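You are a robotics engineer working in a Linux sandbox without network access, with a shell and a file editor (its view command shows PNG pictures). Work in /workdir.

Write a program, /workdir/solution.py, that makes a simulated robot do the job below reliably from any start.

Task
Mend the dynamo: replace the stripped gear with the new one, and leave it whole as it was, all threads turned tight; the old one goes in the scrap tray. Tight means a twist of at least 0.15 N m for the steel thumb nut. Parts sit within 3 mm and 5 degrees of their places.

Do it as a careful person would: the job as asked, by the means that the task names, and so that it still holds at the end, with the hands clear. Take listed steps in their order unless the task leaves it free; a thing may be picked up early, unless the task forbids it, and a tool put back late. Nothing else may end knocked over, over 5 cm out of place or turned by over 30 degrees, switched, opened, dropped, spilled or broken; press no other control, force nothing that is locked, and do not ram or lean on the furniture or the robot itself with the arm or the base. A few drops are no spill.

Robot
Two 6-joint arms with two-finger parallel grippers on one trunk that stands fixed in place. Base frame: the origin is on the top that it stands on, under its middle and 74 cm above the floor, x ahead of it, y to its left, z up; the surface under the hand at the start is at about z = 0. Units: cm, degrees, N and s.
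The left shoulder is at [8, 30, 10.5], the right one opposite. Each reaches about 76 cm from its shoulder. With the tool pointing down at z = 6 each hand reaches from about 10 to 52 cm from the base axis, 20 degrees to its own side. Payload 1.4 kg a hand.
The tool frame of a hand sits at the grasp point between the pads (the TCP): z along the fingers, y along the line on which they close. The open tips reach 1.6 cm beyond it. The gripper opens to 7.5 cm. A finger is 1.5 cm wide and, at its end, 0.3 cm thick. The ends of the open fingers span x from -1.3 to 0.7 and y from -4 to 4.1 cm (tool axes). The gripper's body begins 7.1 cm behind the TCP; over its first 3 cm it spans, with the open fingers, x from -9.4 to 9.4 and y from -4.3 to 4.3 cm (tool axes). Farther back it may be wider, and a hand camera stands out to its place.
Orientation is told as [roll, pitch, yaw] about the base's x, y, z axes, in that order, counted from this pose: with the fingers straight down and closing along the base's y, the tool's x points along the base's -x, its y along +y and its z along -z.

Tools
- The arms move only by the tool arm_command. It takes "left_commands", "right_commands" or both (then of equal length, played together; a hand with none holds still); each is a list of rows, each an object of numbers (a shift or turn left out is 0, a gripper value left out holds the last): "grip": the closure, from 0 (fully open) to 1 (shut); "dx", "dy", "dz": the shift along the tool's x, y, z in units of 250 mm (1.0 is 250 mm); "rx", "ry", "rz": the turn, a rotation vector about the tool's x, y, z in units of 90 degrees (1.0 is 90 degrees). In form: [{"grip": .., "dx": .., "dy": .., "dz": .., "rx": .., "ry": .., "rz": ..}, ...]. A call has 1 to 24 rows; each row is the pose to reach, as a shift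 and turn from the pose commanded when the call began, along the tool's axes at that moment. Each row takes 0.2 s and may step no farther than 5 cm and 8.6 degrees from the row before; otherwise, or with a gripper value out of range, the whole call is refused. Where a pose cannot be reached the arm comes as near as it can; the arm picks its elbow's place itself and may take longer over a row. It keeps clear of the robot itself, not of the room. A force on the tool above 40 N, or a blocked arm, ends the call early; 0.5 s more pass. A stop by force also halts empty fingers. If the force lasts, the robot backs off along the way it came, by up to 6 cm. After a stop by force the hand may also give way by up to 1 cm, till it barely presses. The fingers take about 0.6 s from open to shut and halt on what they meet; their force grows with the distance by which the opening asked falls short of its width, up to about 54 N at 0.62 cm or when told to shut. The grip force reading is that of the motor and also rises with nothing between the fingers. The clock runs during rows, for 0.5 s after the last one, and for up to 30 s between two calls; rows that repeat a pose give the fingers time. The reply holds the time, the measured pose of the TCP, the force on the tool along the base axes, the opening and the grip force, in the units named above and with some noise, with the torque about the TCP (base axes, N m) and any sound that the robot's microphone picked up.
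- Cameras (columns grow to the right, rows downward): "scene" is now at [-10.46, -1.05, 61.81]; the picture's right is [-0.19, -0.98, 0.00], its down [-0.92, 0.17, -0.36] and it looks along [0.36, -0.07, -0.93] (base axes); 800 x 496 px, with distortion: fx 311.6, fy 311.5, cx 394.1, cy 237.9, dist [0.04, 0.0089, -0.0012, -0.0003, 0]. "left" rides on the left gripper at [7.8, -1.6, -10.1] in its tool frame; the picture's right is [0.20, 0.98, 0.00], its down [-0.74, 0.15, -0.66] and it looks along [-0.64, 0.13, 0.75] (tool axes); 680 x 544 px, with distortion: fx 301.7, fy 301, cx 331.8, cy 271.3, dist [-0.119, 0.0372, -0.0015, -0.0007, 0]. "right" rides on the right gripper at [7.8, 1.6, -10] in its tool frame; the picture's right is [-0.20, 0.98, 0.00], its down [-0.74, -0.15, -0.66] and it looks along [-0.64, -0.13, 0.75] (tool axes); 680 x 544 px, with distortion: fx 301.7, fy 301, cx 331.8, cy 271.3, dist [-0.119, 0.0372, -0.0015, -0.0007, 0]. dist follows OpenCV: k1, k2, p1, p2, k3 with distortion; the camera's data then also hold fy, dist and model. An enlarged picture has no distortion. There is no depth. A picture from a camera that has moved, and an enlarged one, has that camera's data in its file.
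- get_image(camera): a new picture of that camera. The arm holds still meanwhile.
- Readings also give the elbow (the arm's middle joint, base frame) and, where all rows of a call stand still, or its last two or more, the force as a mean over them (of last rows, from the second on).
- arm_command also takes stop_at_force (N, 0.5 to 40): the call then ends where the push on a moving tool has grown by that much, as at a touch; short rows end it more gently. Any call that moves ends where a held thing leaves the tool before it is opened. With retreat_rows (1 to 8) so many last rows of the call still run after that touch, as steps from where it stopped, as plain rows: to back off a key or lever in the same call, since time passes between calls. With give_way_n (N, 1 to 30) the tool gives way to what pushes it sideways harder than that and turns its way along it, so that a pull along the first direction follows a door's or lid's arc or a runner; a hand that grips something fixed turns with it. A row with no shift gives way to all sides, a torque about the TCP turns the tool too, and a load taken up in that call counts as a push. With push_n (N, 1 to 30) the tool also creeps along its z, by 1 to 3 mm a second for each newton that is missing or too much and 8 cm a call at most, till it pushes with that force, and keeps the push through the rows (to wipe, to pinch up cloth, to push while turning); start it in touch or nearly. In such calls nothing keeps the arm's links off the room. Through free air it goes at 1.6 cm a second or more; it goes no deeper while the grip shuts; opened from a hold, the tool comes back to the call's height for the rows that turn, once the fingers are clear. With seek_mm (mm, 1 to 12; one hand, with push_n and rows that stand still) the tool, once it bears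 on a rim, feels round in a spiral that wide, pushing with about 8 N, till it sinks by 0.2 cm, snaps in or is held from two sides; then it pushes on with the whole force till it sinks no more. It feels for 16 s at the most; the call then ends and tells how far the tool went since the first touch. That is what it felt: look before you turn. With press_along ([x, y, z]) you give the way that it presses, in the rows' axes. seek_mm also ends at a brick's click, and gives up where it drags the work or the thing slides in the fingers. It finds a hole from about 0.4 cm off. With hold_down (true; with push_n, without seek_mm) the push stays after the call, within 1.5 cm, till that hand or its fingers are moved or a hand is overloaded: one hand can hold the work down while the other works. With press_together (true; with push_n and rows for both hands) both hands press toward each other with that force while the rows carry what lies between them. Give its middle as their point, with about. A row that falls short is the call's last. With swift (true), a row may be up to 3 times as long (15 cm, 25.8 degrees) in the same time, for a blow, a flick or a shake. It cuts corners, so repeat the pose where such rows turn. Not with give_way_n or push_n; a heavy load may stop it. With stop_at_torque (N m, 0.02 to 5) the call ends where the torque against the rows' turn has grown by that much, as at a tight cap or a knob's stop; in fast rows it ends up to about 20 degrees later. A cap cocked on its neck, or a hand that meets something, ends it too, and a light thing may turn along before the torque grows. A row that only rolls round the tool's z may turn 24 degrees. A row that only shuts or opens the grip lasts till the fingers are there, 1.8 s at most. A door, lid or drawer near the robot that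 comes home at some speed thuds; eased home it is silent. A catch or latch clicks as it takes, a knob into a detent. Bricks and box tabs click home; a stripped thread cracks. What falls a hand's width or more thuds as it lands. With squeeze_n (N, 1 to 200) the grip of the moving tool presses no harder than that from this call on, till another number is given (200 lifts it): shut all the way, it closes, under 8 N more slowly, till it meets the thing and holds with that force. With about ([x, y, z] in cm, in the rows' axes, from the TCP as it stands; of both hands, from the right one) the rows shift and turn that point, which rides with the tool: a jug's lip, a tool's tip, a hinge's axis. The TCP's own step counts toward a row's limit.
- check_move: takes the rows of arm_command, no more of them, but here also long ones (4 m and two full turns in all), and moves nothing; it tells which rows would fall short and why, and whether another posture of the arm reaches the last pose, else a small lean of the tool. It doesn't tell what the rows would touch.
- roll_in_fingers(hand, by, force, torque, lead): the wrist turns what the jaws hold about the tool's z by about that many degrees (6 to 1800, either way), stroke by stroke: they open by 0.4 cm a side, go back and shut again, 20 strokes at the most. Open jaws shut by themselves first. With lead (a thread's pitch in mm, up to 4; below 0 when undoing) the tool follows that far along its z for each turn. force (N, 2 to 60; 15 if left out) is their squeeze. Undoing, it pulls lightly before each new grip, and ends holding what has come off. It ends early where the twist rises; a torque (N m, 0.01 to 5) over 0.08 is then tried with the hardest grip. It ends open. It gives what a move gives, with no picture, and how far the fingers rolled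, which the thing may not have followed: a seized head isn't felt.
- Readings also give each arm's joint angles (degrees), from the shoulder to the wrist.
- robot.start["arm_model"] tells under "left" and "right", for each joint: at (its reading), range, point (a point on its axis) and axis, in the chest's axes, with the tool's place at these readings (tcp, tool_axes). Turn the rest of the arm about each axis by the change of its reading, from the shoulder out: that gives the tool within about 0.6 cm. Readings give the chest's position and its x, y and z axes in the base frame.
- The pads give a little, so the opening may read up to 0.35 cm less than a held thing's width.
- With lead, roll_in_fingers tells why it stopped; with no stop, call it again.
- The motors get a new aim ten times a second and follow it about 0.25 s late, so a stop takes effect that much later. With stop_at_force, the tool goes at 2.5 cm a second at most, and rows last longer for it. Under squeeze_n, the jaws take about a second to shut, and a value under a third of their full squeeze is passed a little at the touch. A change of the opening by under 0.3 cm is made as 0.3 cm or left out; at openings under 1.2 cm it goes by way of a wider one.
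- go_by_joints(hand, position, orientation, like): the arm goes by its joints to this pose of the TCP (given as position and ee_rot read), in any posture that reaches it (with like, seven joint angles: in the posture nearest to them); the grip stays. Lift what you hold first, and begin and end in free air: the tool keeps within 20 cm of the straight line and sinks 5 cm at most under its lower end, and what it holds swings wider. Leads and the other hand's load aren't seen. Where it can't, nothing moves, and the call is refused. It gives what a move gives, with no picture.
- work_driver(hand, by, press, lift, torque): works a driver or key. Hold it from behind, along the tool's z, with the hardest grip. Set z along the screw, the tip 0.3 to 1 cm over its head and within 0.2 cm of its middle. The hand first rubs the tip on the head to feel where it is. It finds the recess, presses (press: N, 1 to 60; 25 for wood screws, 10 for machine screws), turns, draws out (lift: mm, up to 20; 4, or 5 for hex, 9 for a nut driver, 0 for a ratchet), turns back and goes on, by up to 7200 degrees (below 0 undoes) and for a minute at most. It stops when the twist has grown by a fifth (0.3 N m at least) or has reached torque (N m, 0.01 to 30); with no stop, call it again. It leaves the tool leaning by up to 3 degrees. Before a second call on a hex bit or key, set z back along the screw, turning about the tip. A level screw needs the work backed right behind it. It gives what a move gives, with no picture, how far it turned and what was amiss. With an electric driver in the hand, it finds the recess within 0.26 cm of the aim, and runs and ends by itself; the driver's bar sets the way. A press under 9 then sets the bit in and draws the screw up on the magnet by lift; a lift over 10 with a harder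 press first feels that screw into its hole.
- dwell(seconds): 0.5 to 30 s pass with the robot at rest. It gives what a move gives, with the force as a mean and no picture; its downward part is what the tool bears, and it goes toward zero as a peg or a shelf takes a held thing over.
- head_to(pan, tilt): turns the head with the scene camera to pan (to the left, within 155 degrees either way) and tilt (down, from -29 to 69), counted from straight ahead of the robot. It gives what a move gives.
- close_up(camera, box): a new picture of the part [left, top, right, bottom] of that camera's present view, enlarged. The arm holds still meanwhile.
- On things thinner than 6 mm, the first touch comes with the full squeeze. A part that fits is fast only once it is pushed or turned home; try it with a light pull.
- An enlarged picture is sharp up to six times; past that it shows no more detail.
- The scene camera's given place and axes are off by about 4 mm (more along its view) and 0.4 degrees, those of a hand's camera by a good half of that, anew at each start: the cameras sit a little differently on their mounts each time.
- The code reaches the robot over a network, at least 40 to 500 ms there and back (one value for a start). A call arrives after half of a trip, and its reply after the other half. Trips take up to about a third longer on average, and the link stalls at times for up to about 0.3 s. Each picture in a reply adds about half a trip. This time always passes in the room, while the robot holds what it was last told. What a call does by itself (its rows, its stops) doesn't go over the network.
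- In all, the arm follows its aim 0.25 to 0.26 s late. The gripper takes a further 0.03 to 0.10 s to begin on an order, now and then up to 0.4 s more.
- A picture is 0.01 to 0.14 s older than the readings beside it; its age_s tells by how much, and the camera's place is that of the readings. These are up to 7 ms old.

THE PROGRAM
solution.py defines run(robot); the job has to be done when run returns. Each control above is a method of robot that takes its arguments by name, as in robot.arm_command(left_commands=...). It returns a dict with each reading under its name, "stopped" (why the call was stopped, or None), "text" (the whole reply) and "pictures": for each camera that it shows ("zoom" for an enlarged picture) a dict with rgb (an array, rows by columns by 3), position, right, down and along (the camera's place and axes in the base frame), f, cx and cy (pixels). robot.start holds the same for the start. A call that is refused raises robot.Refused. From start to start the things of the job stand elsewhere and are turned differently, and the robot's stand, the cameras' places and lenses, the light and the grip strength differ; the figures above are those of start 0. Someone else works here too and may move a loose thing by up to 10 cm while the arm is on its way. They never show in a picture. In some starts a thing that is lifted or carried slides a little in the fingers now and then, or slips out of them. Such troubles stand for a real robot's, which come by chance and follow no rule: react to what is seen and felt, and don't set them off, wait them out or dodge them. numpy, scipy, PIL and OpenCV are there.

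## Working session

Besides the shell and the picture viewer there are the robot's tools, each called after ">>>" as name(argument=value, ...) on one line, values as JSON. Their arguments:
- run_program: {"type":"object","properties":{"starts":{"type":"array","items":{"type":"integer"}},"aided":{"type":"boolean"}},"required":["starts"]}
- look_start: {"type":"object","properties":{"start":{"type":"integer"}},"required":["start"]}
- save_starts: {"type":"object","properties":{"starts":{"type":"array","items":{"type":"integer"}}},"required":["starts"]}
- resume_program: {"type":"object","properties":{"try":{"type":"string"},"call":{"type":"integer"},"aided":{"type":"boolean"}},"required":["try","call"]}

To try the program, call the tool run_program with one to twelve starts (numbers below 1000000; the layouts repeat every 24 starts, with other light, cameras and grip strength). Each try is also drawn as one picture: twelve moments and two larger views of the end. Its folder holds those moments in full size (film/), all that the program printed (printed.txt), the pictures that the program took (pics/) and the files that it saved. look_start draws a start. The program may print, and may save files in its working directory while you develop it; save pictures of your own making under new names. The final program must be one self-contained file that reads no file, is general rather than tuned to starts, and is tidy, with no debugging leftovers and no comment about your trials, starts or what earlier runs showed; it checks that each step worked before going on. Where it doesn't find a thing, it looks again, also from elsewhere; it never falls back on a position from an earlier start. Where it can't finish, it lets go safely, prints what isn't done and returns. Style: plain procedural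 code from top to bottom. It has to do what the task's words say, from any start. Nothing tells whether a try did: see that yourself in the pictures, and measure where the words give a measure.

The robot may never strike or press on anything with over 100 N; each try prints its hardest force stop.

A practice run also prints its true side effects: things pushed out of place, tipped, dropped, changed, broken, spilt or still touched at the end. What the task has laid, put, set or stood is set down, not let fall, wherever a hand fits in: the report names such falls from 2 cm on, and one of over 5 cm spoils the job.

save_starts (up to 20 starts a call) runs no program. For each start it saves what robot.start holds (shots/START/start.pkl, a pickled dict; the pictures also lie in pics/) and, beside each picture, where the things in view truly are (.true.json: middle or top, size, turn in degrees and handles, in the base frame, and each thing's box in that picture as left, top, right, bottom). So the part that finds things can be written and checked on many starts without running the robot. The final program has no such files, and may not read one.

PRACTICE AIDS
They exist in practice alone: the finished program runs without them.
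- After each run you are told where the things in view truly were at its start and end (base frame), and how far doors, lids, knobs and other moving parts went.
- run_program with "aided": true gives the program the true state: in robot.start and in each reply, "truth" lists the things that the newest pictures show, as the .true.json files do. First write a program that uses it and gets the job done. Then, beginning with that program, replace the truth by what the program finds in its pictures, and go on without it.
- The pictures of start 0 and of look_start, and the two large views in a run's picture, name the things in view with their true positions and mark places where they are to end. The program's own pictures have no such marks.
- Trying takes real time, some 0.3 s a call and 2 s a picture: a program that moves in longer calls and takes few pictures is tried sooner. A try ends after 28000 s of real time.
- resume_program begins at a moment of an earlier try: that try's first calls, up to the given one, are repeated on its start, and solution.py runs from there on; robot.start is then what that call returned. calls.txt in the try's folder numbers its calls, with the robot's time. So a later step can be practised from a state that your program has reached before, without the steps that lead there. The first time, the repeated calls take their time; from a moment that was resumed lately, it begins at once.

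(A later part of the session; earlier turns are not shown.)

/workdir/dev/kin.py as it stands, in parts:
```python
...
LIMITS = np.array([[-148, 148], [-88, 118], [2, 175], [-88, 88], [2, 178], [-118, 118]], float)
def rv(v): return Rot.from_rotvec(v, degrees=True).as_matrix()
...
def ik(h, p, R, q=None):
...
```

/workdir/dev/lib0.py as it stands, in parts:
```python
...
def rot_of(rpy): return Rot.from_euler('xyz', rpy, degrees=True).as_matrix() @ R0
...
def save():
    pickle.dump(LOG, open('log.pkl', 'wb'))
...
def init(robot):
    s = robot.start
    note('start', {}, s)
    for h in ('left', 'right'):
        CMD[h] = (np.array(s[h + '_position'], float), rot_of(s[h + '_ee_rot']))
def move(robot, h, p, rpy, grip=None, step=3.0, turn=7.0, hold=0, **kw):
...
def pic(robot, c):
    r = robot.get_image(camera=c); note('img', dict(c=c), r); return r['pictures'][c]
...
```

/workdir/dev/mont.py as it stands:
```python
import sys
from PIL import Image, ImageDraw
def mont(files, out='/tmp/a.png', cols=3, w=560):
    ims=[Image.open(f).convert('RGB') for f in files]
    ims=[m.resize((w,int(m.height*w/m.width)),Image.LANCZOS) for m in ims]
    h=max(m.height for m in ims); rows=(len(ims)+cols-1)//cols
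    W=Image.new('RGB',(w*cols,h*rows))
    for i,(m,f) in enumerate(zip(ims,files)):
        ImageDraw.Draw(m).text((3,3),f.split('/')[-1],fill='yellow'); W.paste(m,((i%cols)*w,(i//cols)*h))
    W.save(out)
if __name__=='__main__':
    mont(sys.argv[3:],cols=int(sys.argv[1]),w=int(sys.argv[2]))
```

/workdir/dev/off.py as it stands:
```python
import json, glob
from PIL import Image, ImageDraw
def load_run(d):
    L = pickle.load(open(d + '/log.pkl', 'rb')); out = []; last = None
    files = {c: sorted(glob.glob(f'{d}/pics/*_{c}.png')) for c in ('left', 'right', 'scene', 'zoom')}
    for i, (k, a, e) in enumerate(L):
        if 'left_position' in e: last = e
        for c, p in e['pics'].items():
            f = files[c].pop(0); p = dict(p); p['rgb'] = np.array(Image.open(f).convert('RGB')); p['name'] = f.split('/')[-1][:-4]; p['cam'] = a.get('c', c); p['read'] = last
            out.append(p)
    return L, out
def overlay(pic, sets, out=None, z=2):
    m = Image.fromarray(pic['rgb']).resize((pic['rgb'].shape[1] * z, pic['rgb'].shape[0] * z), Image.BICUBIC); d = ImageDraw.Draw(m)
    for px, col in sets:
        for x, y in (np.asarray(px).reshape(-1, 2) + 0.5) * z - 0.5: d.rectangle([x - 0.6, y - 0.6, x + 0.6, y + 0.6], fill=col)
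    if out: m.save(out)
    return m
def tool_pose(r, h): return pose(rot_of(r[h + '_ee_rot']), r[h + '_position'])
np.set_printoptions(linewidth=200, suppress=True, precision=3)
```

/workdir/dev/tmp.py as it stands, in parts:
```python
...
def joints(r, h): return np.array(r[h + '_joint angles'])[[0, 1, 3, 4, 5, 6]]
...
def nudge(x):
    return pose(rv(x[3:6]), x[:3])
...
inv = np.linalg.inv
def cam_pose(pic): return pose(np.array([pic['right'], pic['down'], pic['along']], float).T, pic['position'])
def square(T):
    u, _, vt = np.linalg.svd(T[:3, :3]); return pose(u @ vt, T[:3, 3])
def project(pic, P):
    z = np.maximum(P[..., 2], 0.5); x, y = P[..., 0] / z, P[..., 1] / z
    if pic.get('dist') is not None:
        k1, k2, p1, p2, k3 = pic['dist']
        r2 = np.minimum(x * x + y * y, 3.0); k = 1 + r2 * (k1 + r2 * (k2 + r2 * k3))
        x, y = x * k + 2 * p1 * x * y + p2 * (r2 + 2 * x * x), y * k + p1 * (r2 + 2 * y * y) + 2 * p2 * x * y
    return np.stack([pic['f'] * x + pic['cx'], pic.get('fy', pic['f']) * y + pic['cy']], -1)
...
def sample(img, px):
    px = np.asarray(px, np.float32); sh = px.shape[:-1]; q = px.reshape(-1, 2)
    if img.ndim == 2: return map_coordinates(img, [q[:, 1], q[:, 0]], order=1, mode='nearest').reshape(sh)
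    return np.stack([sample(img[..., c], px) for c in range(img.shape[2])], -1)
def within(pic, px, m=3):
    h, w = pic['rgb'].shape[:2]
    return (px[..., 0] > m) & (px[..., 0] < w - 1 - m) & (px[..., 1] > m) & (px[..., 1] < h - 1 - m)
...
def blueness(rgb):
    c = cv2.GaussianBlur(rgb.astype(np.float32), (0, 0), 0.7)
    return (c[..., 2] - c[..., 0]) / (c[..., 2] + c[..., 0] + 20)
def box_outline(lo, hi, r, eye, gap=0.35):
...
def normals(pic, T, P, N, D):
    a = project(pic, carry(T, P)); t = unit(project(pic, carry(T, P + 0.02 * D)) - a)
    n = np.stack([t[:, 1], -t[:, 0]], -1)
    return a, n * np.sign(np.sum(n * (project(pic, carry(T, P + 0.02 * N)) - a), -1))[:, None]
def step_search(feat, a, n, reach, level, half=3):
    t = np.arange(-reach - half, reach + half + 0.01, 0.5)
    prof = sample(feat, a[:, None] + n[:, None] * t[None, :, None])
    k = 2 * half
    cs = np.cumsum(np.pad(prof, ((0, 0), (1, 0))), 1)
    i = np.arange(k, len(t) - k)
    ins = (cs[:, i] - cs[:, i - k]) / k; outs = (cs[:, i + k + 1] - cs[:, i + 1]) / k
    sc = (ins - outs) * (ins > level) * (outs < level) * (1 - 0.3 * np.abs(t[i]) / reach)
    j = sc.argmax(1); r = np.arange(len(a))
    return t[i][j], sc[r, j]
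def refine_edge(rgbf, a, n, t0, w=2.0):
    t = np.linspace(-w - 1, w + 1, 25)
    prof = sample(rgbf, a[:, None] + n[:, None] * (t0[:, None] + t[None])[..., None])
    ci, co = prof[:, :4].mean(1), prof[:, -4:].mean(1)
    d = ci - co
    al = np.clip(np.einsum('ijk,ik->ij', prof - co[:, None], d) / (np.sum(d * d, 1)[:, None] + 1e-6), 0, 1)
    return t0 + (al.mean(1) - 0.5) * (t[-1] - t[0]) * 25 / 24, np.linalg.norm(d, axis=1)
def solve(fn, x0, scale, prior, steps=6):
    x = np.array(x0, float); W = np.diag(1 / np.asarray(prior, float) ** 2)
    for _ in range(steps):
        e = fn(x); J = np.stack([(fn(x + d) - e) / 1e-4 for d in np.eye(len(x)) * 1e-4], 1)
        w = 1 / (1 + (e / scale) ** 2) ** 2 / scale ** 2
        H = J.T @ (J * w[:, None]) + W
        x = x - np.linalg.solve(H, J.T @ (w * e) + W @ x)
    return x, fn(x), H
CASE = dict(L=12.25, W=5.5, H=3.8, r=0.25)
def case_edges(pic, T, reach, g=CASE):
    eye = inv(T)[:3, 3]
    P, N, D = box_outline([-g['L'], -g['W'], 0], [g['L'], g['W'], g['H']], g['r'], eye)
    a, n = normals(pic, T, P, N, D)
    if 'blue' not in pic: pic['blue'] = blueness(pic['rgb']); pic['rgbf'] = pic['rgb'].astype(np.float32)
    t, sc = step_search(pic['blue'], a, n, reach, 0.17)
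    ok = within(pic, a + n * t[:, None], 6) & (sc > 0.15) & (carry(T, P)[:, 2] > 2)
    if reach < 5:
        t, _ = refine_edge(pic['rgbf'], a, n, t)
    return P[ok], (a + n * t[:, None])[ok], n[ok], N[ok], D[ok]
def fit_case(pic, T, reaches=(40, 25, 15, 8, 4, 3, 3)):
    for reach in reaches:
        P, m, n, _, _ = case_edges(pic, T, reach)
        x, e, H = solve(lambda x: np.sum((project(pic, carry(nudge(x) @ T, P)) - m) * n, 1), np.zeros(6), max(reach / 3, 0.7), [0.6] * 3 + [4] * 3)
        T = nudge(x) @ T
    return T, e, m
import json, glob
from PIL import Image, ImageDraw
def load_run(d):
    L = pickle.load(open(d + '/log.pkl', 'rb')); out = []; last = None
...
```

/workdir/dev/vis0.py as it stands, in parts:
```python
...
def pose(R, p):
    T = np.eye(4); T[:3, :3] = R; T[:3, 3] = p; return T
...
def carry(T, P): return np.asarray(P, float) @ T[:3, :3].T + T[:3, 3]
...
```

>>> run_program(starts=[2])

```text
start 2: the program ran to its end; ended at 29 s after 24 calls; force stops 0; side effects: none; picture: runs/005_start2/film.png
truly, at the start (base frame, cm): dynamo case middle [17.8, 4.3, 3.6], turned -81.0 degrees; large gear middle [17.3, 7.8, 5.7], turned -81.0 degrees; new gear middle [21.0, 31.0, 1.3], turned 90.0 degrees; cover bar middle [17.8, 4.3, 6.2], turned -81.0 degrees; steel thumb nut middle [16.2, 14.2, 7.2], turned -81.0 degrees; steel thumb nut middle [19.4, -5.5, 7.2], turned -81.0 degrees; hand knob middle [17.3, 7.8, 7.8], turned -81.0 degrees; stripped gear middle [18.2, 2.8, 4.9], turned -72.0 degrees; scrap tray inside top [21.5, -19.1, 0.4], turned -87.0 degrees; spares tray middle [21.0, 31.0, 0.6], turned -90.0 degrees; scrap tray middle [21.5, -19.1, 1.2], turned -87.0 degrees; dynamo leaflet middle [40.0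, 0.8, 13.3], turned -87.0 degrees; tape measure middle [65.0, -43.0, 3.3], turned -70.0 degrees; offcut bin middle [62.0, -58.0, 6.3], turned -90.0 degrees; orange t-shirt middle [28.9, 64.7, 3.1], its own corners (two of the hem, then the upper outer ends) [[32.1, 65.8, 0.9], [29.5, 66.5, 0.1], [23.1, 73.3, 0.1], [31.6, 54.7, 0.2]], the middle of its top edge [24.5, 63.0, 0.2], 21% lying open; magnifying glass middle [63.0, 66.0, 0.9], turned -65.0 degrees
truly, at the end (base frame, cm): dynamo case middle [17.8, 4.3, 3.6], turned -81.0 degrees; large gear middle [17.3, 7.8, 5.7], turned -81.0 degrees; new gear middle [21.0, 31.0, 1.3], turned 90.0 degrees; cover bar middle [17.8, 4.3, 6.2], turned -81.0 degrees; steel thumb nut middle [16.2, 14.2, 7.2], turned -81.0 degrees; steel thumb nut middle [19.4, -5.5, 7.2], turned -81.0 degrees; hand knob middle [17.3, 7.8, 7.8], turned -81.0 degrees; stripped gear middle [18.2, 2.8, 4.9], turned -72.0 degrees; scrap tray inside top [21.5, -19.1, 0.4], turned -87.0 degrees; dynamo leaflet middle [40.0, 0.8, 13.3], turned -87.0 degrees; scrap tray middle [21.5, -19.1, 1.2], turned -87.0 degrees; tape measure middle [65.0, -43.0, 3.3], turned -70.0 degrees; spares tray middle [21.0, 31.0, 0.6], turned -90.0 degrees; offcut bin middle [62.0, -58.0, 6.3], turned -90.0 degrees
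t=1.8 cmd [22. 30. 13.] [0. 0. 0.] at [22.09, 29.95, 12.95] [-0.2, -0.3, 0.2] F [1.0, -0.3, -1.4] T [0.03, -0.03, 0.04] w 7.49 0.0 q [0.0, -15.1, 0.0, 116.5, 78.2, 89.8, 0.2] None []
t=4.0 cmd [18. 46.  8.] [ 0.  0. 50.] at [17.88, 45.95, 8.04] [0.0, 0.1, 49.9] F [-0.9, -1.2, -1.3] T [-0.01, 0.03, -0.03] w 7.49 0.0 q [-52.7, -5.3, 0.0, 119.9, 65.5, 90.0, -2.8] None []
t=5.4 cmd [18. 46.  8.] [ 0.  0. 50.] at [17.88, 45.95, 8.04] [0.0, 0.1, 49.9] F [-1.4, -1.4, -0.8] T [0.03, 0.0, -0.04] w 7.49 0.1 q [-52.7, -5.3, 0.0, 119.9, 65.5, 90.1, -2.8] None []
t=7.1 cmd [18. 46.  8.] [ 0.  0. 50.] at [17.93, 45.97, 8.04] [0.1, 0.1, 49.8] F [-2.2, -0.8, -0.8] T [-0.01, -0.02, 0.0] w 4.9 0.0 q [-52.6, -5.2, 0.0, 119.8, 65.5, 90.1, -2.8] None []
t=8.8 cmd [18. 46.  8.] [ 0.  0. 50.] at [17.92, 45.97, 8.04] [0.1, 0.1, 49.8] F [-0.5, 0.2, -1.3] T [-0.01, 0.01, -0.02] w 3.01 0.1 q [-52.6, -5.2, 0.0, 119.8, 65.5, 90.1, -2.8] None []
t=10.7 cmd [18. 46.  8.] [ 0.  0. 50.] at [17.92, 45.98, 8.05] [0.1, 0.1, 49.8] F [-0.6, -0.3, 0.1] T [-0.03, 0.01, -0.03] w 1.5 0.0 q [-52.6, -5.2, 0.0, 119.8, 65.5, 90.1, -2.8] None []
t=12.4 cmd [18. 46.  8.] [ 0.  0. 50.] at [17.91, 45.99, 8.05] [0.1, 0.1, 49.8] F [-0.3, 1.0, 0.0] T [0.0, 0.01, 0.01] w 0.0 45.2 q [-52.6, -5.2, 0.0, 119.8, 65.5, 90.1, -2.8] None []
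t=14.9 cmd [22. 30. 14.] [0. 0. 0.] at [21.97, 29.94, 14.03] [-0.1, -0.4, 0.2] F [-2.3, 0.3, -2.2] T [-0.02, -0.02, -0.03] w 3.01 0.2 q [0.0, -15.1, 0.0, 114.2, 80.6, 89.9, 0.2] None []
t=18.1 cmd [20. 12. 14.] [  0.   0. -90.] at [19.98, 12.04, 14.04] [-0.1, 0.0, -89.9] F [-2.4, 3.5, -2.3] T [0.01, 0.0, 0.05] w 3.01 0.1 q [57.9, -1.7, 0.0, 102.8, 79.0, 89.9, -32.0] None []
t=20.5 cmd [20.  8. 22.] [ -0. -60. -90.] at [20.1, 8.01, 21.99] [0.3, -59.5, -90.5] F [0.7, -1.0, 0.9] T [0.09, -0.02, 0.06] w 3.01 0.1 q [35.1, -32.6, 0.0, 120.8, 47.6, 45.1, -36.1] None []
t=21.8 cmd [20.  8. 22.] [ -0. -60. -90.] at [20.04, 8.07, 21.95] [0.5, -59.9, -90.5] F [0.0, -0.8, 0.3] T [0.0, 0.01, 0.05] w 0.0 45.6 q [34.9, -33.1, 0.0, 121.3, 47.2, 44.8, -36.0] None []
t=24.4 cmd [20.  8. 22.] [  56.3  -25.7 -163.9] at [19.99, 7.99, 21.97] [56.1, -25.8, -163.7] F [2.5, 1.0, 3.2] T [0.0, 0.05, -0.05] w 3.01 0.2 q [40.7, -43.5, 0.0, 129.9, 45.3, 49.0, -90.1] None []
t=28.8 cmd [20.  8. 22.] [-56.3 -25.7 -16.1] at [20.07, 8.01, 22.01] [-56.2, -26.3, -16.2] F [0.0, -0.8, 1.6] T [0.04, -0.08, 0.0] w 3.01 0.1 q [26.0, -26.2, 0.0, 121.0, 47.6, 39.0, 14.1] None []
```

```bash
cd /workdir/dev; P=../runs/005_start2/pics; ls $P/*.png | xargs -n1 basename | tr '\n' ' '; python3 mont.py 3 600 $(ls $P/*_zoom.png) $P/008_left.png
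```

```text
000_left.png 000_right.png 000_scene.png 005_left.png 007_left.png 009_left.png 010_zoom.png 013_left.png 015_left.png 016_zoom.png 021_scene.png 022_zoom.png 025_zoom.png 028_zoom.png Traceback (most recent call last):
  File "/workdir/dev/mont.py", line 12, in <module>
    mont(sys.argv[3:],cols=int(sys.argv[1]),w=int(sys.argv[2]))
    ~~~~^^^^^^^^^^^^^^^^^^^^^^^^^^^^^^^^^^^^^^^^^^^^^^^^^^^^^^^
  File "/workdir/dev/mont.py", line 4, in mont
    ims=[Image.open(f).convert('RGB') for f in files]
         ~~~~~~~~~~^^^
    fp = builtins.open(filename, "rb")
FileNotFoundError: [Errno 2] No such file or directory: '../runs/005_start2/pics/008_left.png'
```

View /tmp/a.png

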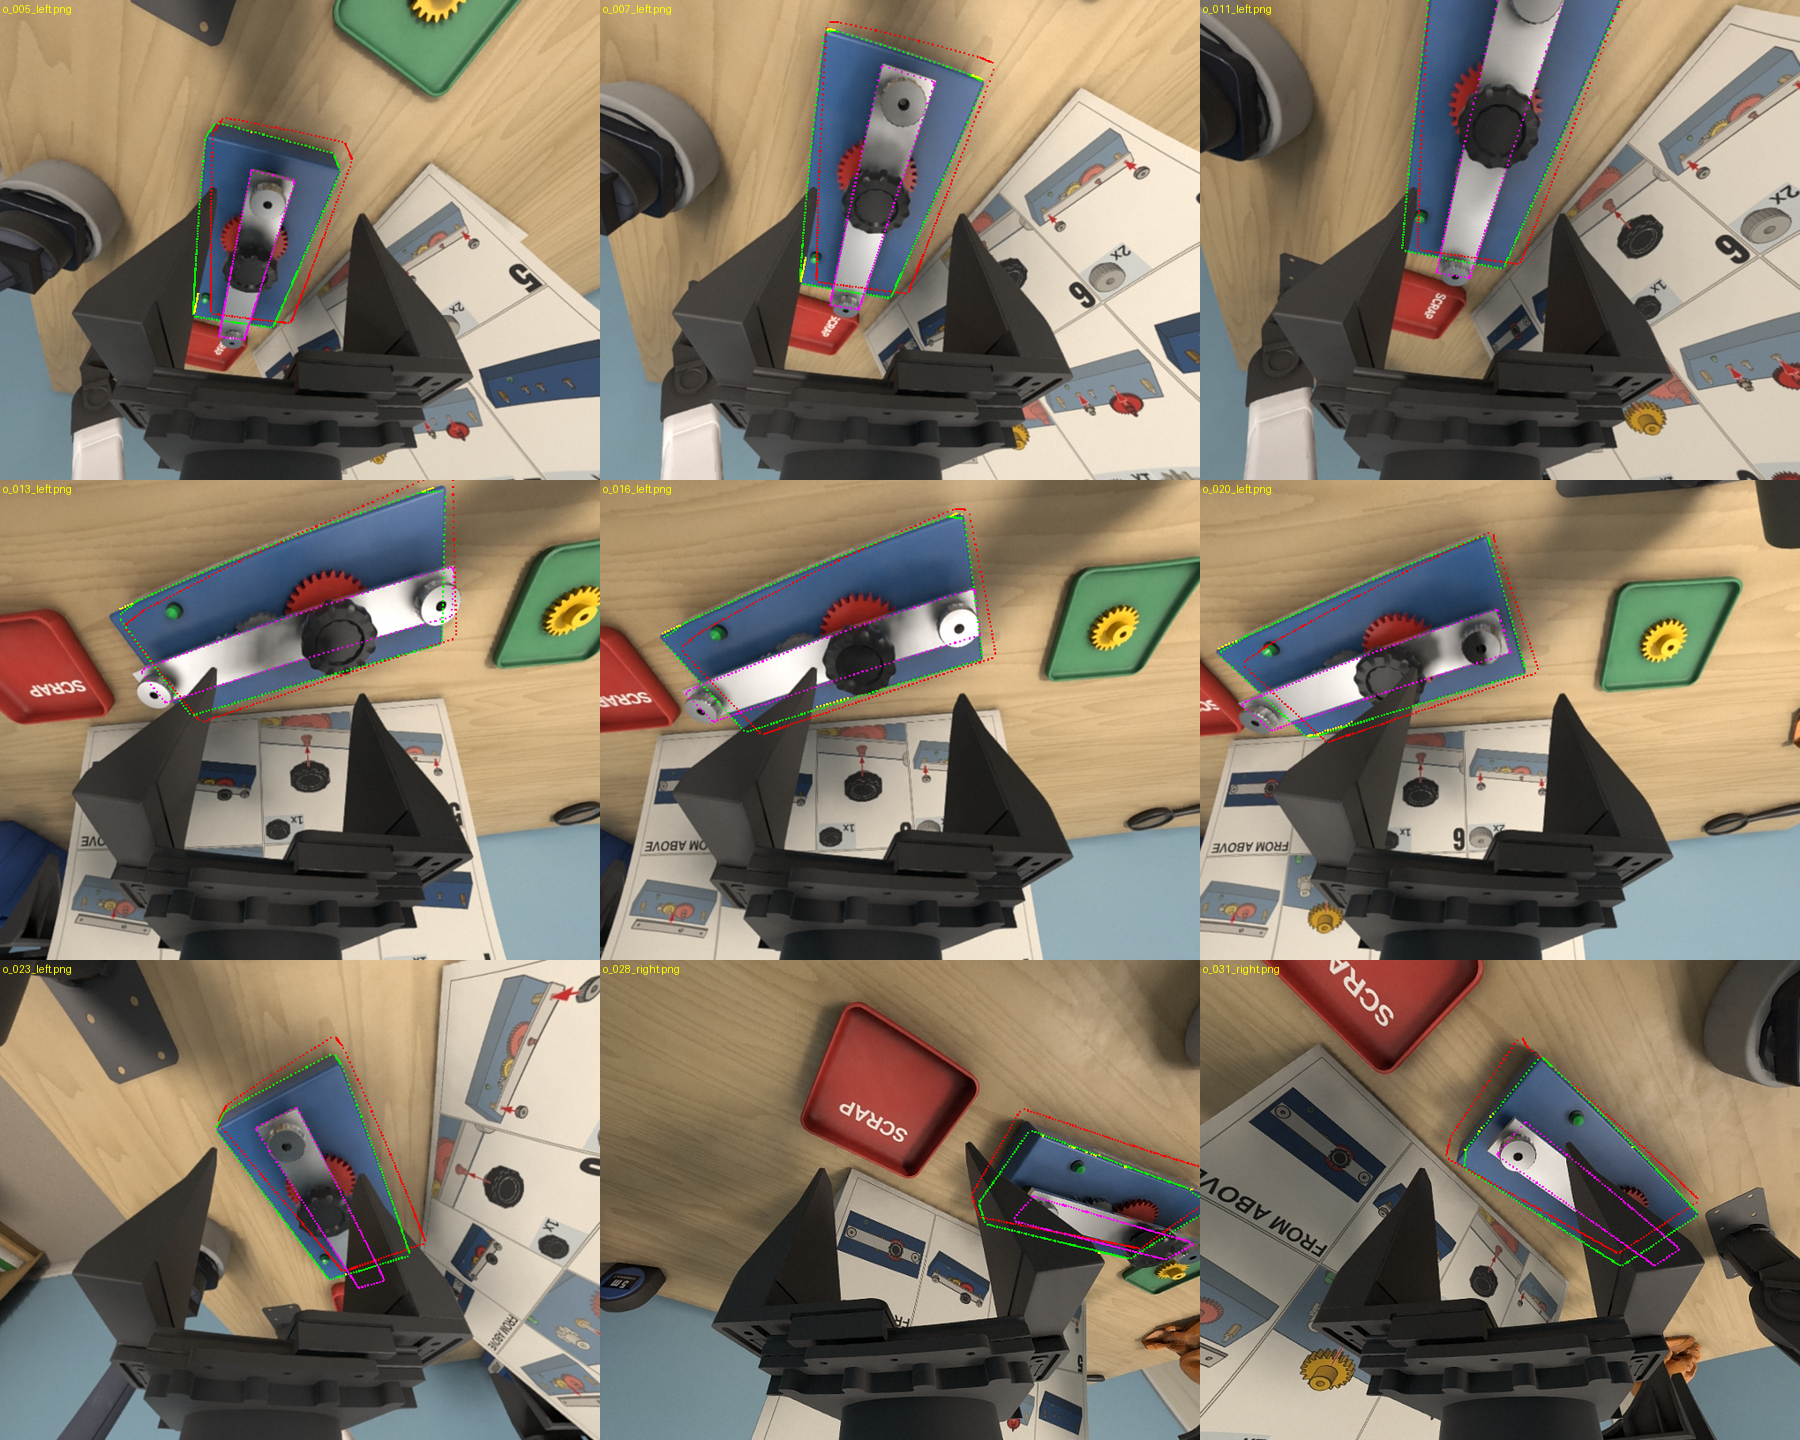

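```bash
cd /workdir/dev; rm -f /tmp/a.png; P=../runs/005_start2/pics; python3 mont.py 3 560 $(ls $P/*_zoom.png) $P/009_left.png
```

```text
(no output)
```

View /tmp/a.png

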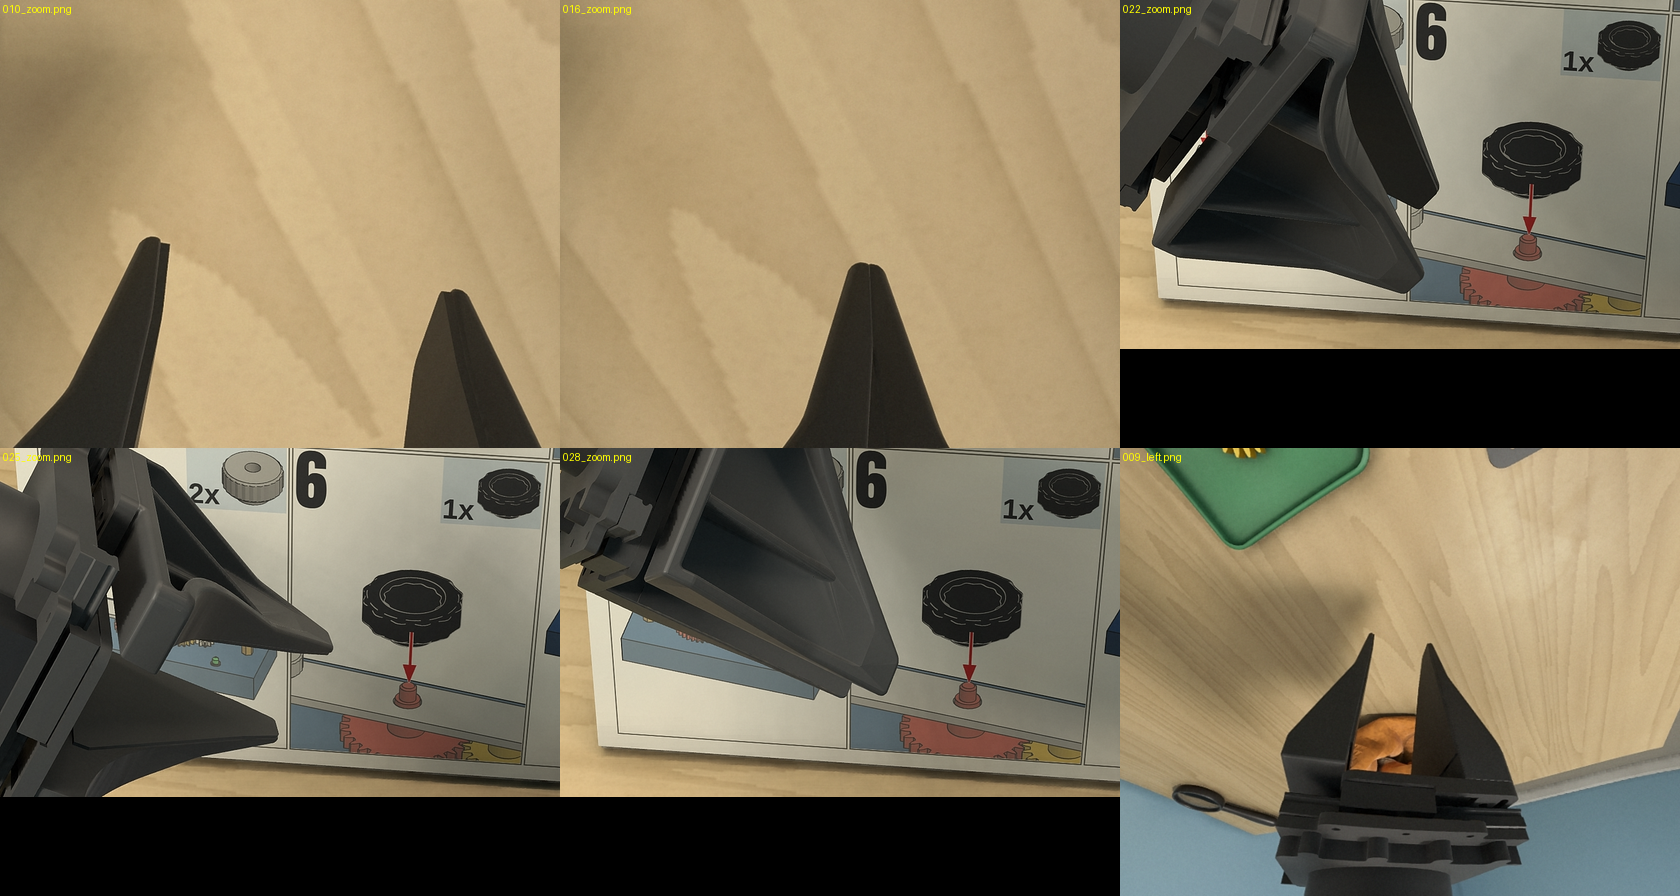

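```bash
cd /workdir/dev; cat > e4.py <<'EOF'
def run(robot):
    init(robot)
    d=[t for t in robot.start['truth'] if t['name']=='dynamo case'][0]
    DYN = pose(rv([0, 0, d['yaw']]), [d['centre'][0], d['centre'][1], 0])
    def at(h,u,v,z,y,tilt=(0,0)):
        p=carry(DYN,[u,v,z]); R=rot_of([tilt[0],tilt[1],0]); R=rv([0,0,d['yaw']+y])@R
        q=ik(h,p,R)
        if (q<LIMITS[:,0]+1).any() or (q>LIMITS[:,1]-1).any(): print('skip',u,v,z,y,q.round()); return
        r=move(robot,h,p,R,hold=1); pic(robot,h)
        if 'reach' in r['text'] or r['stopped']: print(r['text'])
    h='left'
    r = move(robot, h, [22, 31, 14], [0, 0, 0]); pic(robot,h)
    move(robot, h, [19, 20, 14], [0, 0, -50])
    for a in [(-10,0,13,0),(-3,0,13,0),(-1,0,13,0),(-3,0,13,0),(-3,2,13,0),(-3,0,13,0),(-3,-2,13,0),(-3,0,13,0),(-3,0,11.5,0),(-3,0,13,0),(-3,0,13,-15),(-3,0,13,0),(-3,0,13,15),(-3,0,13,0),
              (2,0,12,0),(4,0,12,0),(0,0,13,0,(10,0)),(0,0,13,0,(-10,0)),(0,0,13,0,(0,10)),(0,0,13,0,(0,-7)),(0,-2,13,-35),(0,2,13,35),(0,3,13,65),(-3,3,13,90),(-7,3,13,90),(-7,2,13,110),(-10,0,12,60),(-10,0,12,30),(-10,0,12,-30)]:
        at(h,*a)
    move(robot, h, [22, 31, 14], [0, 0, 0])
    h='right'
    r = move(robot, h, [22, -31, 14], [0, 0, 0]); pic(robot,h)
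    move(robot, h, [19, -15, 14], [0, 0, 50])
    for a in [(10,0,13,180),(3,0,13,180),(1,0,12,180),(3,0,13,180),(3,0,13,180,(10,0)),(3,0,13,180,(0,10)),(3,2,13,150),(3,3,13,120),(3,3,13,90),(7,3,13,90),(10,0,12,110),(10,0,12,140),(10,0,12,200)]:
        at(h,*a)
    save()
EOF
cat lib0.py kin.py vis0.py e4.py > ../solution.py
```

```text
(no output)
```

>>> run_program(starts=[0,8,12], aided=true)

```text
start 0: the program ran to its end; ended at 109 s after 85 calls; force stops 0; side effects: none; picture: runs/006_start0/film.png
truly, at the start (base frame, cm): dynamo case middle [19.1, 4.2, 3.6], turned -77.0 degrees; large gear middle [18.4, 7.7, 5.7], turned -77.0 degrees; new gear middle [21.0, 31.0, 1.3], turned 90.0 degrees; cover bar middle [19.1, 4.2, 6.2], turned -77.0 degrees; steel thumb nut middle [16.9, 14.0, 7.2], turned -77.0 degrees; steel thumb nut middle [21.3, -5.5, 7.2], turned -77.0 degrees; hand knob middle [18.4, 7.7, 7.8], turned -77.0 degrees; stripped gear middle [19.6, 2.8, 4.9], turned -68.0 degrees; scrap tray inside top [21.4, -21.1, 0.4], turned -90.0 degrees; spares tray middle [21.0, 31.0, 0.6], turned -90.0 degrees; scrap tray middle [21.4, -21.1, 1.2], turned -90.0 degrees; dynamo leaflet middle [39.5, 0.1, 13.3], turned -91.0 degrees; tape measure middle [65.0, -43.0, 3.3], turned -70.0 degrees; offcut bin middle [62.0, -58.0, 6.3], turned -90.0 degrees; orange t-shirt middle [28.9, 64.7, 3.1], its own corners (two of the hem, then the upper outer ends) [[32.1, 65.8, 0.9], [29.5, 66.5, 0.1], [23.1, 73.3, 0.1], [31.6, 54.7, 0.2]], the middle of its top edge [24.5, 63.0, 0.2], 21% lying open; magnifying glass middle [63.0, 66.0, 0.9], turned -65.0 degrees
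truly, at the end (base frame, cm): dynamo case middle [19.1, 4.2, 3.6], turned -77.0 degrees; large gear middle [18.4, 7.7, 5.7], turned -77.0 degrees; new gear middle [21.0, 31.0, 1.3], turned 90.0 degrees; cover bar middle [19.1, 4.2, 6.2], turned -77.0 degrees; steel thumb nut middle [16.9, 14.0, 7.2], turned -77.0 degrees; steel thumb nut middle [21.3, -5.5, 7.2], turned -77.0 degrees; hand knob middle [18.4, 7.7, 7.8], turned -77.0 degrees; stripped gear middle [19.6, 2.8, 4.9], turned -68.0 degrees; scrap tray inside top [21.4, -21.1, 0.4], turned -90.0 degrees; spares tray middle [21.0, 31.0, 0.6], turned -90.0 degrees; dynamo leaflet middle [39.5, 0.1, 13.3], turned -91.0 degrees; scrap tray middle [21.4, -21.1, 1.2], turned -90.0 degrees; orange t-shirt middle [28.9, 64.7, 3.1], its own corners (two of the hem, then the upper outer ends) [[32.1, 65.8, 0.9], [29.5, 66.5, 0.1], [23.1, 73.3, 0.1], [31.6, 54.7, 0.2]], the middle of its top edge [24.5, 63.0, 0.2], 21% lying open
skip 0 0 13 0 [ 66.  22.  79.  88.  92. -11.]
skip 3 0 13 180 [ 67.  30.  66.  90.  82. -37.]
skip 3 0 13 180 [ 72.  33.  64.  92.  95. -30.]

start 8: the program ran to its end; ended at 88 s after 77 calls; force stops 0; side effects: none; picture: runs/006_start8/film.png
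truly, at the start (base frame, cm): dynamo case middle [16.3, 10.3, 3.6], turned -98.0 degrees; large gear middle [16.8, 13.8, 5.7], turned -98.0 degrees; new gear middle [21.0, 31.0, 1.3], turned 90.0 degrees; cover bar middle [16.3, 10.3, 6.2], turned -98.0 degrees; steel thumb nut middle [17.7, 20.2, 7.2], turned -98.0 degrees; steel thumb nut middle [14.9, 0.4, 7.2], turned -98.0 degrees; hand knob middle [16.8, 13.8, 7.8], turned -98.0 degrees; stripped gear middle [16.2, 8.8, 4.9], turned -89.0 degrees; scrap tray inside top [21.0, -17.5, 0.4], turned -90.0 degrees; spares tray middle [21.0, 31.0, 0.6], turned -90.0 degrees; scrap tray middle [21.0, -17.5, 1.2], turned -90.0 degrees; orange t-shirt middle [28.9, 64.7, 3.1], its own corners (two of the hem, then the upper outer ends) [[32.1, 65.8, 0.9], [29.5, 66.5, 0.1], [23.1, 73.3, 0.1], [31.6, 54.7, 0.2]], the middle of its top edge [24.5, 63.0, 0.2], 21% lying open; tape measure middle [65.0, -43.0, 3.3], turned -70.0 degrees; dynamo leaflet middle [39.7, 2.7, 13.3], turned -85.0 degrees; magnifying glass middle [63.0, 66.0, 0.9], turned -65.0 degrees; offcut bin middle [62.0, -58.0, 6.3], turned -90.0 degrees
truly, at the end (base frame, cm): dynamo case middle [16.3, 10.3, 3.6], turned -98.0 degrees; large gear middle [16.8, 13.8, 5.7], turned -98.0 degrees; new gear middle [21.0, 31.0, 1.3], turned 90.0 degrees; cover bar middle [16.3, 10.3, 6.2], turned -98.0 degrees; steel thumb nut middle [17.7, 20.2, 7.2], turned -98.0 degrees; steel thumb nut middle [14.9, 0.4, 7.2], turned -98.0 degrees; hand knob middle [16.8, 13.8, 7.8], turned -98.0 degrees; stripped gear middle [16.2, 8.8, 4.9], turned -89.0 degrees; scrap tray inside top [21.0, -17.5, 0.4], turned -90.0 degrees; spares tray middle [21.0, 31.0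, 0.6], turned -90.0 degrees; scrap tray middle [21.0, -17.5, 1.2], turned -90.0 degrees; dynamo leaflet middle [39.7, 2.7, 13.3], turned -85.0 degrees; orange t-shirt middle [28.9, 64.7, 3.1], its own corners (two of the hem, then the upper outer ends) [[32.1, 65.8, 0.9], [29.5, 66.5, 0.1], [23.1, 73.3, 0.1], [31.6, 54.7, 0.2]], the middle of its top edge [24.5, 63.0, 0.2], 21% lying open
skip 3 0 13 180 [76. 39. 52. 90. 90. -6.]
skip 1 0 12 180 [76. 45. 43. 92. 90. -6.]
skip 3 0 13 180 [76. 39. 52. 90. 90. -6.]
skip 3 0 13 180 [ 72.  41.  49.  92.  80. -10.]
skip 3 0 13 180 [ 76.  70.  -5. 125.  91.  -6.]
skip 3 2 13 150 [70. 39. 51. 90. 90. 18.]
skip 3 3 13 120 [66. 36. 56. 88. 90. 44.]

start 12: the program ran to its end; ended at 68 s after 75 calls; force stops 0; side effects: none; picture: runs/006_start12/film.png
truly, at the start (base frame, cm): dynamo case middle [19.4, 9.1, 3.6], turned -79.0 degrees; large gear middle [18.7, 12.5, 5.7], turned -79.0 degrees; new gear middle [21.0, 31.0, 1.3], turned 90.0 degrees; cover bar middle [19.4, 9.1, 6.2], turned -79.0 degrees; steel thumb nut middle [17.4, 18.9, 7.2], turned -79.0 degrees; steel thumb nut middle [21.4, -0.7, 7.2], turned -79.0 degrees; hand knob middle [18.7, 12.5, 7.8], turned -79.0 degrees; stripped gear middle [19.8, 7.6, 4.9], turned -70.0 degrees; scrap tray inside top [21.0, -20.3, 0.4], turned -79.0 degrees; spares tray middle [21.0, 31.0, 0.6], turned -90.0 degrees; scrap tray middle [21.0, -20.3, 1.2], turned -79.0 degrees; dynamo leaflet middle [39.9, 7.3, 13.3], turned -90.0 degrees; tape measure middle [65.0, -43.0, 3.3], turned -70.0 degrees; orange t-shirt middle [28.9, 64.7, 3.1], its own corners (two of the hem, then the upper outer ends) [[32.1, 65.8, 0.9], [29.5, 66.5, 0.1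], [23.1, 73.3, 0.1], [31.6, 54.7, 0.2]], the middle of its top edge [24.5, 63.0, 0.2], 21% lying open; offcut bin middle [62.0, -58.0, 6.3], turned -90.0 degrees
truly, at the end (base frame, cm): dynamo case middle [19.4, 9.1, 3.6], turned -79.0 degrees; large gear middle [18.7, 12.5, 5.7], turned -79.0 degrees; new gear middle [21.0, 31.0, 1.3], turned 90.0 degrees; cover bar middle [19.4, 9.1, 6.2], turned -79.0 degrees; steel thumb nut middle [17.4, 18.9, 7.2], turned -79.0 degrees; steel thumb nut middle [21.4, -0.7, 7.2], turned -79.0 degrees; hand knob middle [18.7, 12.5, 7.8], turned -79.0 degrees; stripped gear middle [19.8, 7.6, 4.9], turned -70.0 degrees; scrap tray inside top [21.0, -20.3, 0.4], turned -79.0 degrees; spares tray middle [21.0, 31.0, 0.6], turned -90.0 degrees; dynamo leaflet middle [39.9, 7.3, 13.3], turned -90.0 degrees; scrap tray middle [21.0, -20.3, 1.2], turned -79.0 degrees; orange t-shirt middle [28.9, 64.7, 3.1], its own corners (two of the hem, then the upper outer ends) [[32.1, 65.8, 0.9], [29.5, 66.5, 0.1], [23.1, 73.3, 0.1], [31.6, 54.7, 0.2]], the middle of its top edge [24.5, 63.0, 0.2], 21% lying open
skip 3 0 13 180 [ 72.  37.  54.  89.  90. -29.]
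skip 1 0 12 180 [ 73.  43.  47.  90.  90. -28.]
skip 3 0 13 180 [ 72.  37.  54.  89.  90. -29.]
skip 3 0 13 180 [ 69.  45.  41.  99.  82. -33.]
skip 3 0 13 180 [ 74.  51.  32. 106.  95. -27.]
skip 3 2 13 150 [67. 43. 43. 93. 90. -4.]
skip 3 3 13 120 [63. 44. 42. 94. 90. 22.]
skip 3 3 13 90 [60. 39. 51. 90. 90. 49.]
```

```bash
cd /workdir/dev; python3 - <<'EOF'
s=open('vis0.py').read()
i=s.index('def step_search'); j=s.index('def refine_edge')
s=s[:i]+'''def step_search(feat, a, n, reach, low, high, half=3):
    t = np.arange(-reach - half, reach + half + 0.01, 0.5)
    prof = sample(feat, a[:, None] + n[:, None] * t[None, :, None])
    k = 2 * half
    cs = np.cumsum(np.pad(prof, ((0, 0), (1, 0))), 1)
    i = np.arange(k, len(t) - k)
    ins = (cs[:, i] - cs[:, i - k]) / k; outs = (cs[:, i + k + 1] - cs[:, i + 1]) / k
    sc = (ins - outs) * (ins > np.reshape(low, (-1, 1))) * (outs < np.reshape(high, (-1, 1))) * (1 - 0.3 * np.abs(t[i]) / reach)
    j = sc.argmax(1); r = np.arange(len(a))
    return t[i][j], sc[r, j]
'''+s[j:]
i=s.index('def case_edges')
s=s[:i]+'''def case_edges(pic, T, reach, g=CASE):
    eye = inv(T)[:3, 3]
    P, N, D = box_outline([-g['L'], -g['W'], 0], [g['L'], g['W'], g['H']], g['r'], eye)
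    a, n = normals(pic, T, P, N, D)
    if 'blue' not in pic: pic['blue'] = blueness(pic['rgb']); pic['rgbf'] = pic['rgb'].astype(np.float32)
    top = (P[:, 2] > 3) & (D[:, 2] == 0)
    t, sc = step_search(pic['blue'], a, n, reach, np.where(top, 0.12, -0.15), np.where(top, 0.05, -0.12))
    ok = within(pic, a + n * t[:, None], 6) & (sc > np.where(top, 0.2, 0.1)) & (carry(T, P)[:, 2] > 2)
    if reach < 5:
        t, _ = refine_edge(pic['rgbf'], a, n, t)
    return P[ok], (a + n * t[:, None])[ok], n[ok], top[ok]
def fit_case(pic, T, reaches=(40, 25, 15, 8, 4, 3, 3), g=CASE):
    for reach in reaches:
        P, m, n, top = case_edges(pic, T, reach, g)
        w = np.where(top, 1, 0.3)
        x, e, H = solve(lambda x: w * np.sum((project(pic, carry(nudge(x) @ T, P)) - m) * n, 1), np.zeros(6), max(reach / 3, 0.5) if reach > 3 else 0.4, [0.6] * 3 + [4] * 3)
        T = nudge(x) @ T
    return T, e / w, m, top, H
'''
open('vis0.py','w').write(s)
EOF
cat > t2.py <<'EOF'
import sys
run=sys.argv[1]
L, pics = load_run('../runs/'+run)
d=[t for t in L[0][2]['truth'] if t['name']=='dynamo case'][0]
DYN = pose(rv([0, 0, d['yaw']]), [d['centre'][0], d['centre'][1], 0])
fs=[]; res=[]
for p in pics[4:]:
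    if p['cam'] in ('left', 'right') and abs(p['read'][p['cam']+'_position'][1])<28:
        C = square(cam_pose(p)); T0 = inv(C) @ DYN
        T, e, m, top, H = fit_case(p, T0)
        Ct = DYN @ inv(T); Tt = Ct @ inv(C) @ tool_pose(p['read'], p['cam'])
        res.append((p['name'],T))
        print(p['name'], top.sum(), (np.abs(e[top]) < .7).sum(), np.median(np.abs(e[top])).round(2), (~top).sum(), np.median(e[~top]).round(1) if (~top).any() else '', 'tcp', (Tt[:3, 3] - p['read'][p['cam'] + '_position']).round(2), 'rot', Rot.from_matrix(Ct[:3, :3] @ C[:3, :3].T).as_rotvec(degrees=True).round(2), joints(p['read'], p['cam']), np.sqrt(np.diag(inv(H)))[3:].max().round(2))
pickle.dump(res,open(f'/tmp/fit_{run}.pkl','wb'))
EOF
cat lib0.py kin.py vis0.py off.py t2.py > tmp.py; python3 tmp.py 006_start0
```

```text
006_left 126 111 0.09 48 -0.0 tcp [0.19 0.72 0.12] rot [ 1.26 -0.75  4.01] [ 59.7  -8.  111.   77.2  89.9 -16.9] 0.14
008_left 144 144 0.08 0  tcp [0.32 0.64 0.14] rot [ 1.38 -0.87  4.17] [ 63.7   6.7  96.4  76.9  89.9 -13.1] 0.14
011_left 125 125 0.05 0  tcp [0.33 0.6  0.14] rot [ 1.4  -0.85  4.15] [ 64.5  11.   91.4  77.5  89.9 -12.4] 0.15
013_left 148 143 0.07 0  tcp [0.19 0.57 0.13] rot [ 1.49 -0.86  3.88] [ 63.7   6.8  96.4  77.1  89.9 -13. ] 0.13
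015_left 141 141 0.07 0  tcp [0.17 0.59 0.14] rot [ 1.5  -0.76  3.98] [ 60.1   7.7  95.3  77.1  89.9 -16.7] 0.21
018_left 146 145 0.07 0  tcp [0.27 0.61 0.12] rot [ 1.47 -0.86  4.07] [ 63.7   6.7  96.5  77.   89.9 -13.3] 0.13
020_left 180 180 0.06 0  tcp [0.31 0.61 0.13] rot [ 1.37 -0.93  4.05] [67.4  5.9 97.4 76.9 89.9 -9.6] 0.12
022_left 144 144 0.05 0  tcp [0.24 0.61 0.14] rot [ 1.41 -0.85  4.03] [ 63.6   6.6  96.3  76.9  89.9 -13.1] 0.13
025_left 139 139 0.06 0  tcp [0.27 0.59 0.13] rot [ 1.41 -0.79  4.07] [ 63.7   6.7  99.6  73.7  89.9 -13.1] 0.13
027_left 144 144 0.07 0  tcp [0.27 0.59 0.11] rot [ 1.42 -0.86  4.07] [ 63.7   6.7  96.5  76.8  89.9 -13.1] 0.13
029_left 185 183 0.07 0  tcp [0.36 0.66 0.14] rot [ 1.34 -0.8   4.16] [ 65.7   6.   97.3  76.8  89.9 -26.4] 0.14
032_left 150 143 0.07 0  tcp [0.19 0.57 0.14] rot [ 1.41 -0.88  3.86] [ 63.8   6.7  96.3  77.   89.9 -13.4] 0.13
034_left 148 148 0.06 0  tcp [0.31 0.57 0.19] rot [1.3  0.12 3.87] [61.7  6.8 96.2 76.9 89.9 -0.7] 0.5
036_left 144 144 0.07 0  tcp [0.33 0.63 0.12] rot [ 1.45 -0.84  4.21] [ 63.6   6.7  96.3  76.9  89.9 -13.2] 0.14
039_left 112 112 0.05 0  tcp [0.33 0.61 0.16] rot [ 1.43 -0.8   4.13] [ 65.6  17.4  85.6  76.9  89.9 -11.5] 0.16
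041_left 108 108 0.06 0  tcp [0.34 0.61 0.13] rot [ 1.43 -0.93  4.17] [ 66.2  21.8  79.5  78.4  89.9 -11. ] 0.17
043_left 119 119 0.05 0  tcp [0.31 0.58 0.17] rot [ 0.76 -1.04  4.16] [69.9 11.6 91.3 76.  99.8 -7.5] 0.2
046_left 145 145 0.05 0  tcp [0.27 0.64 0.09] rot [ 1.97 -0.8   3.93] [ 60.3  15.3  86.5  80.8  80.6 -17. ] 0.14
048_left 117 117 0.05 0  tcp [0.28 0.7  0.06] rot [ 1.39 -0.34  4.27] [ 64.2   7.   95.2  71.3  88.5 -12.7] 0.15
050_left 135 135 0.06 0  tcp [0.39 0.64 0.18] rot [ 1.14 -1.16  4.16] [ 72.5  10.   92.6  77.3  89.8 -39.4] 0.18
053_left 137 137 0.04 0  tcp [0.05 0.48 0.07] rot [ 1.6  -0.92  3.86] [57.1 14.2 87.5 78.3 90.1 14.9] 0.15
056_left 137 135 0.07 0  tcp [0.03 0.49 0.01] rot [ 1.59 -0.77  3.83] [52.1 13.  89.1 78.2 90.  40. ] 0.1
058_left 121 121 0.07 0  tcp [ 0.    0.45 -0.05] rot [ 1.66 -0.57  3.84] [47.1  3.7 99.7 76.6 89.9 60. ] 0.18
060_left 109 109 0.06 0  tcp [-0.02  0.48 -0.05] rot [ 1.65 -0.55  3.85] [ 42.9  -3.6 107.1  76.6  89.9  56. ] 0.3
063_left 106 106 0.07 0  tcp [ 0.1   0.57 -0.1 ] rot [ 1.46 -0.61  4.04] [ 43.1  -7.9 111.   76.8  89.9  76. ] 0.25
066_left 88 66 0.15 81 0.1 tcp [-0.18  0.25  0.6 ] rot [ 3.09 -0.19  4.17] [ 48.8  -8.9 114.   75.3  90.   32.1] 0.2
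068_left 127 127 0.04 48 0.1 tcp [0.19 0.69 0.1 ] rot [ 1.47 -0.54  4.14] [ 54.4  -7.3 112.6  75.1  90.1   7.5] 0.2
071_left 99 99 0.06 48 0.0 tcp [0.17 0.69 0.17] rot [ 1.45 -1.96  4.17] [ 64.7 -10.5 115.2  75.   90.  -42.1] 0.37
079_right 115 115 0.09 48 0.1 tcp [ 0.72 -0.78  0.08] rot [-2.27  1.39  2.33] [ 63.5  10.8  91.5  77.7  90.  -39.4] 0.17
081_right 165 165 0.1 0  tcp [ 0.78 -0.73  0.01] rot [-2.66  0.97  2.44] [ 70.1  23.8  74.3  81.7  90.  -33.1] 0.15
083_right 132 129 0.1 0  tcp [ 0.83 -0.76  0.01] rot [-2.86  0.92  2.37] [ 71.7  27.9  70.7  81.3  90.  -31.4] 0.15
086_right 165 165 0.09 0  tcp [ 0.68 -0.69  0.01] rot [-2.73  1.01  2.6 ] [ 70.2  24.2  74.1  81.7  90.  -32.8] 0.15
088_right 160 160 0.08 0  tcp [ 0.65 -0.78  0.07] rot [-2.63  1.34  2.63] [64.7 28.8 67.2 83.8 90.  -8.4] 0.14
091_right 138 137 0.09 0  tcp [ 0.57 -0.86  0.14] rot [-2.63  1.4   2.6 ] [60.3 30.3 64.9 84.7 89.9 17. ] 0.14
093_right 130 130 0.06 0  tcp [ 0.41 -0.94  0.14] rot [-2.7   1.47  2.58] [57.6 27.2 69.7 83.3 90.  44.3] 0.11
095_right 115 115 0.09 0  tcp [ 0.44 -0.95  0.14] rot [-2.45  1.8   2.48] [53.  20.8 78.9 80.6 90.  40.1] 0.37
098_right 75 70 0.12 80 0.0 tcp [-0.75 -1.25  0.37] rot [-1.05 -3.62  2.43] [54.5 12.5 91.8 75.7 89.8 21.8] 0.39
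100_right 124 124 0.06 45 0.1 tcp [ 0.76 -0.86  0.16] rot [-2.47  1.74  2.3 ] [58.4 13.4 90.8 75.9 89.9 -4.3] 0.25
103_right 53 21 0.94 27 -0.0 tcp [ 0.59 -1.32  0.3 ] rot [-1.65  0.92 -4.33] [ 65.3   8.3  96.8  74.9  89.9 -57.6] 0.96
```

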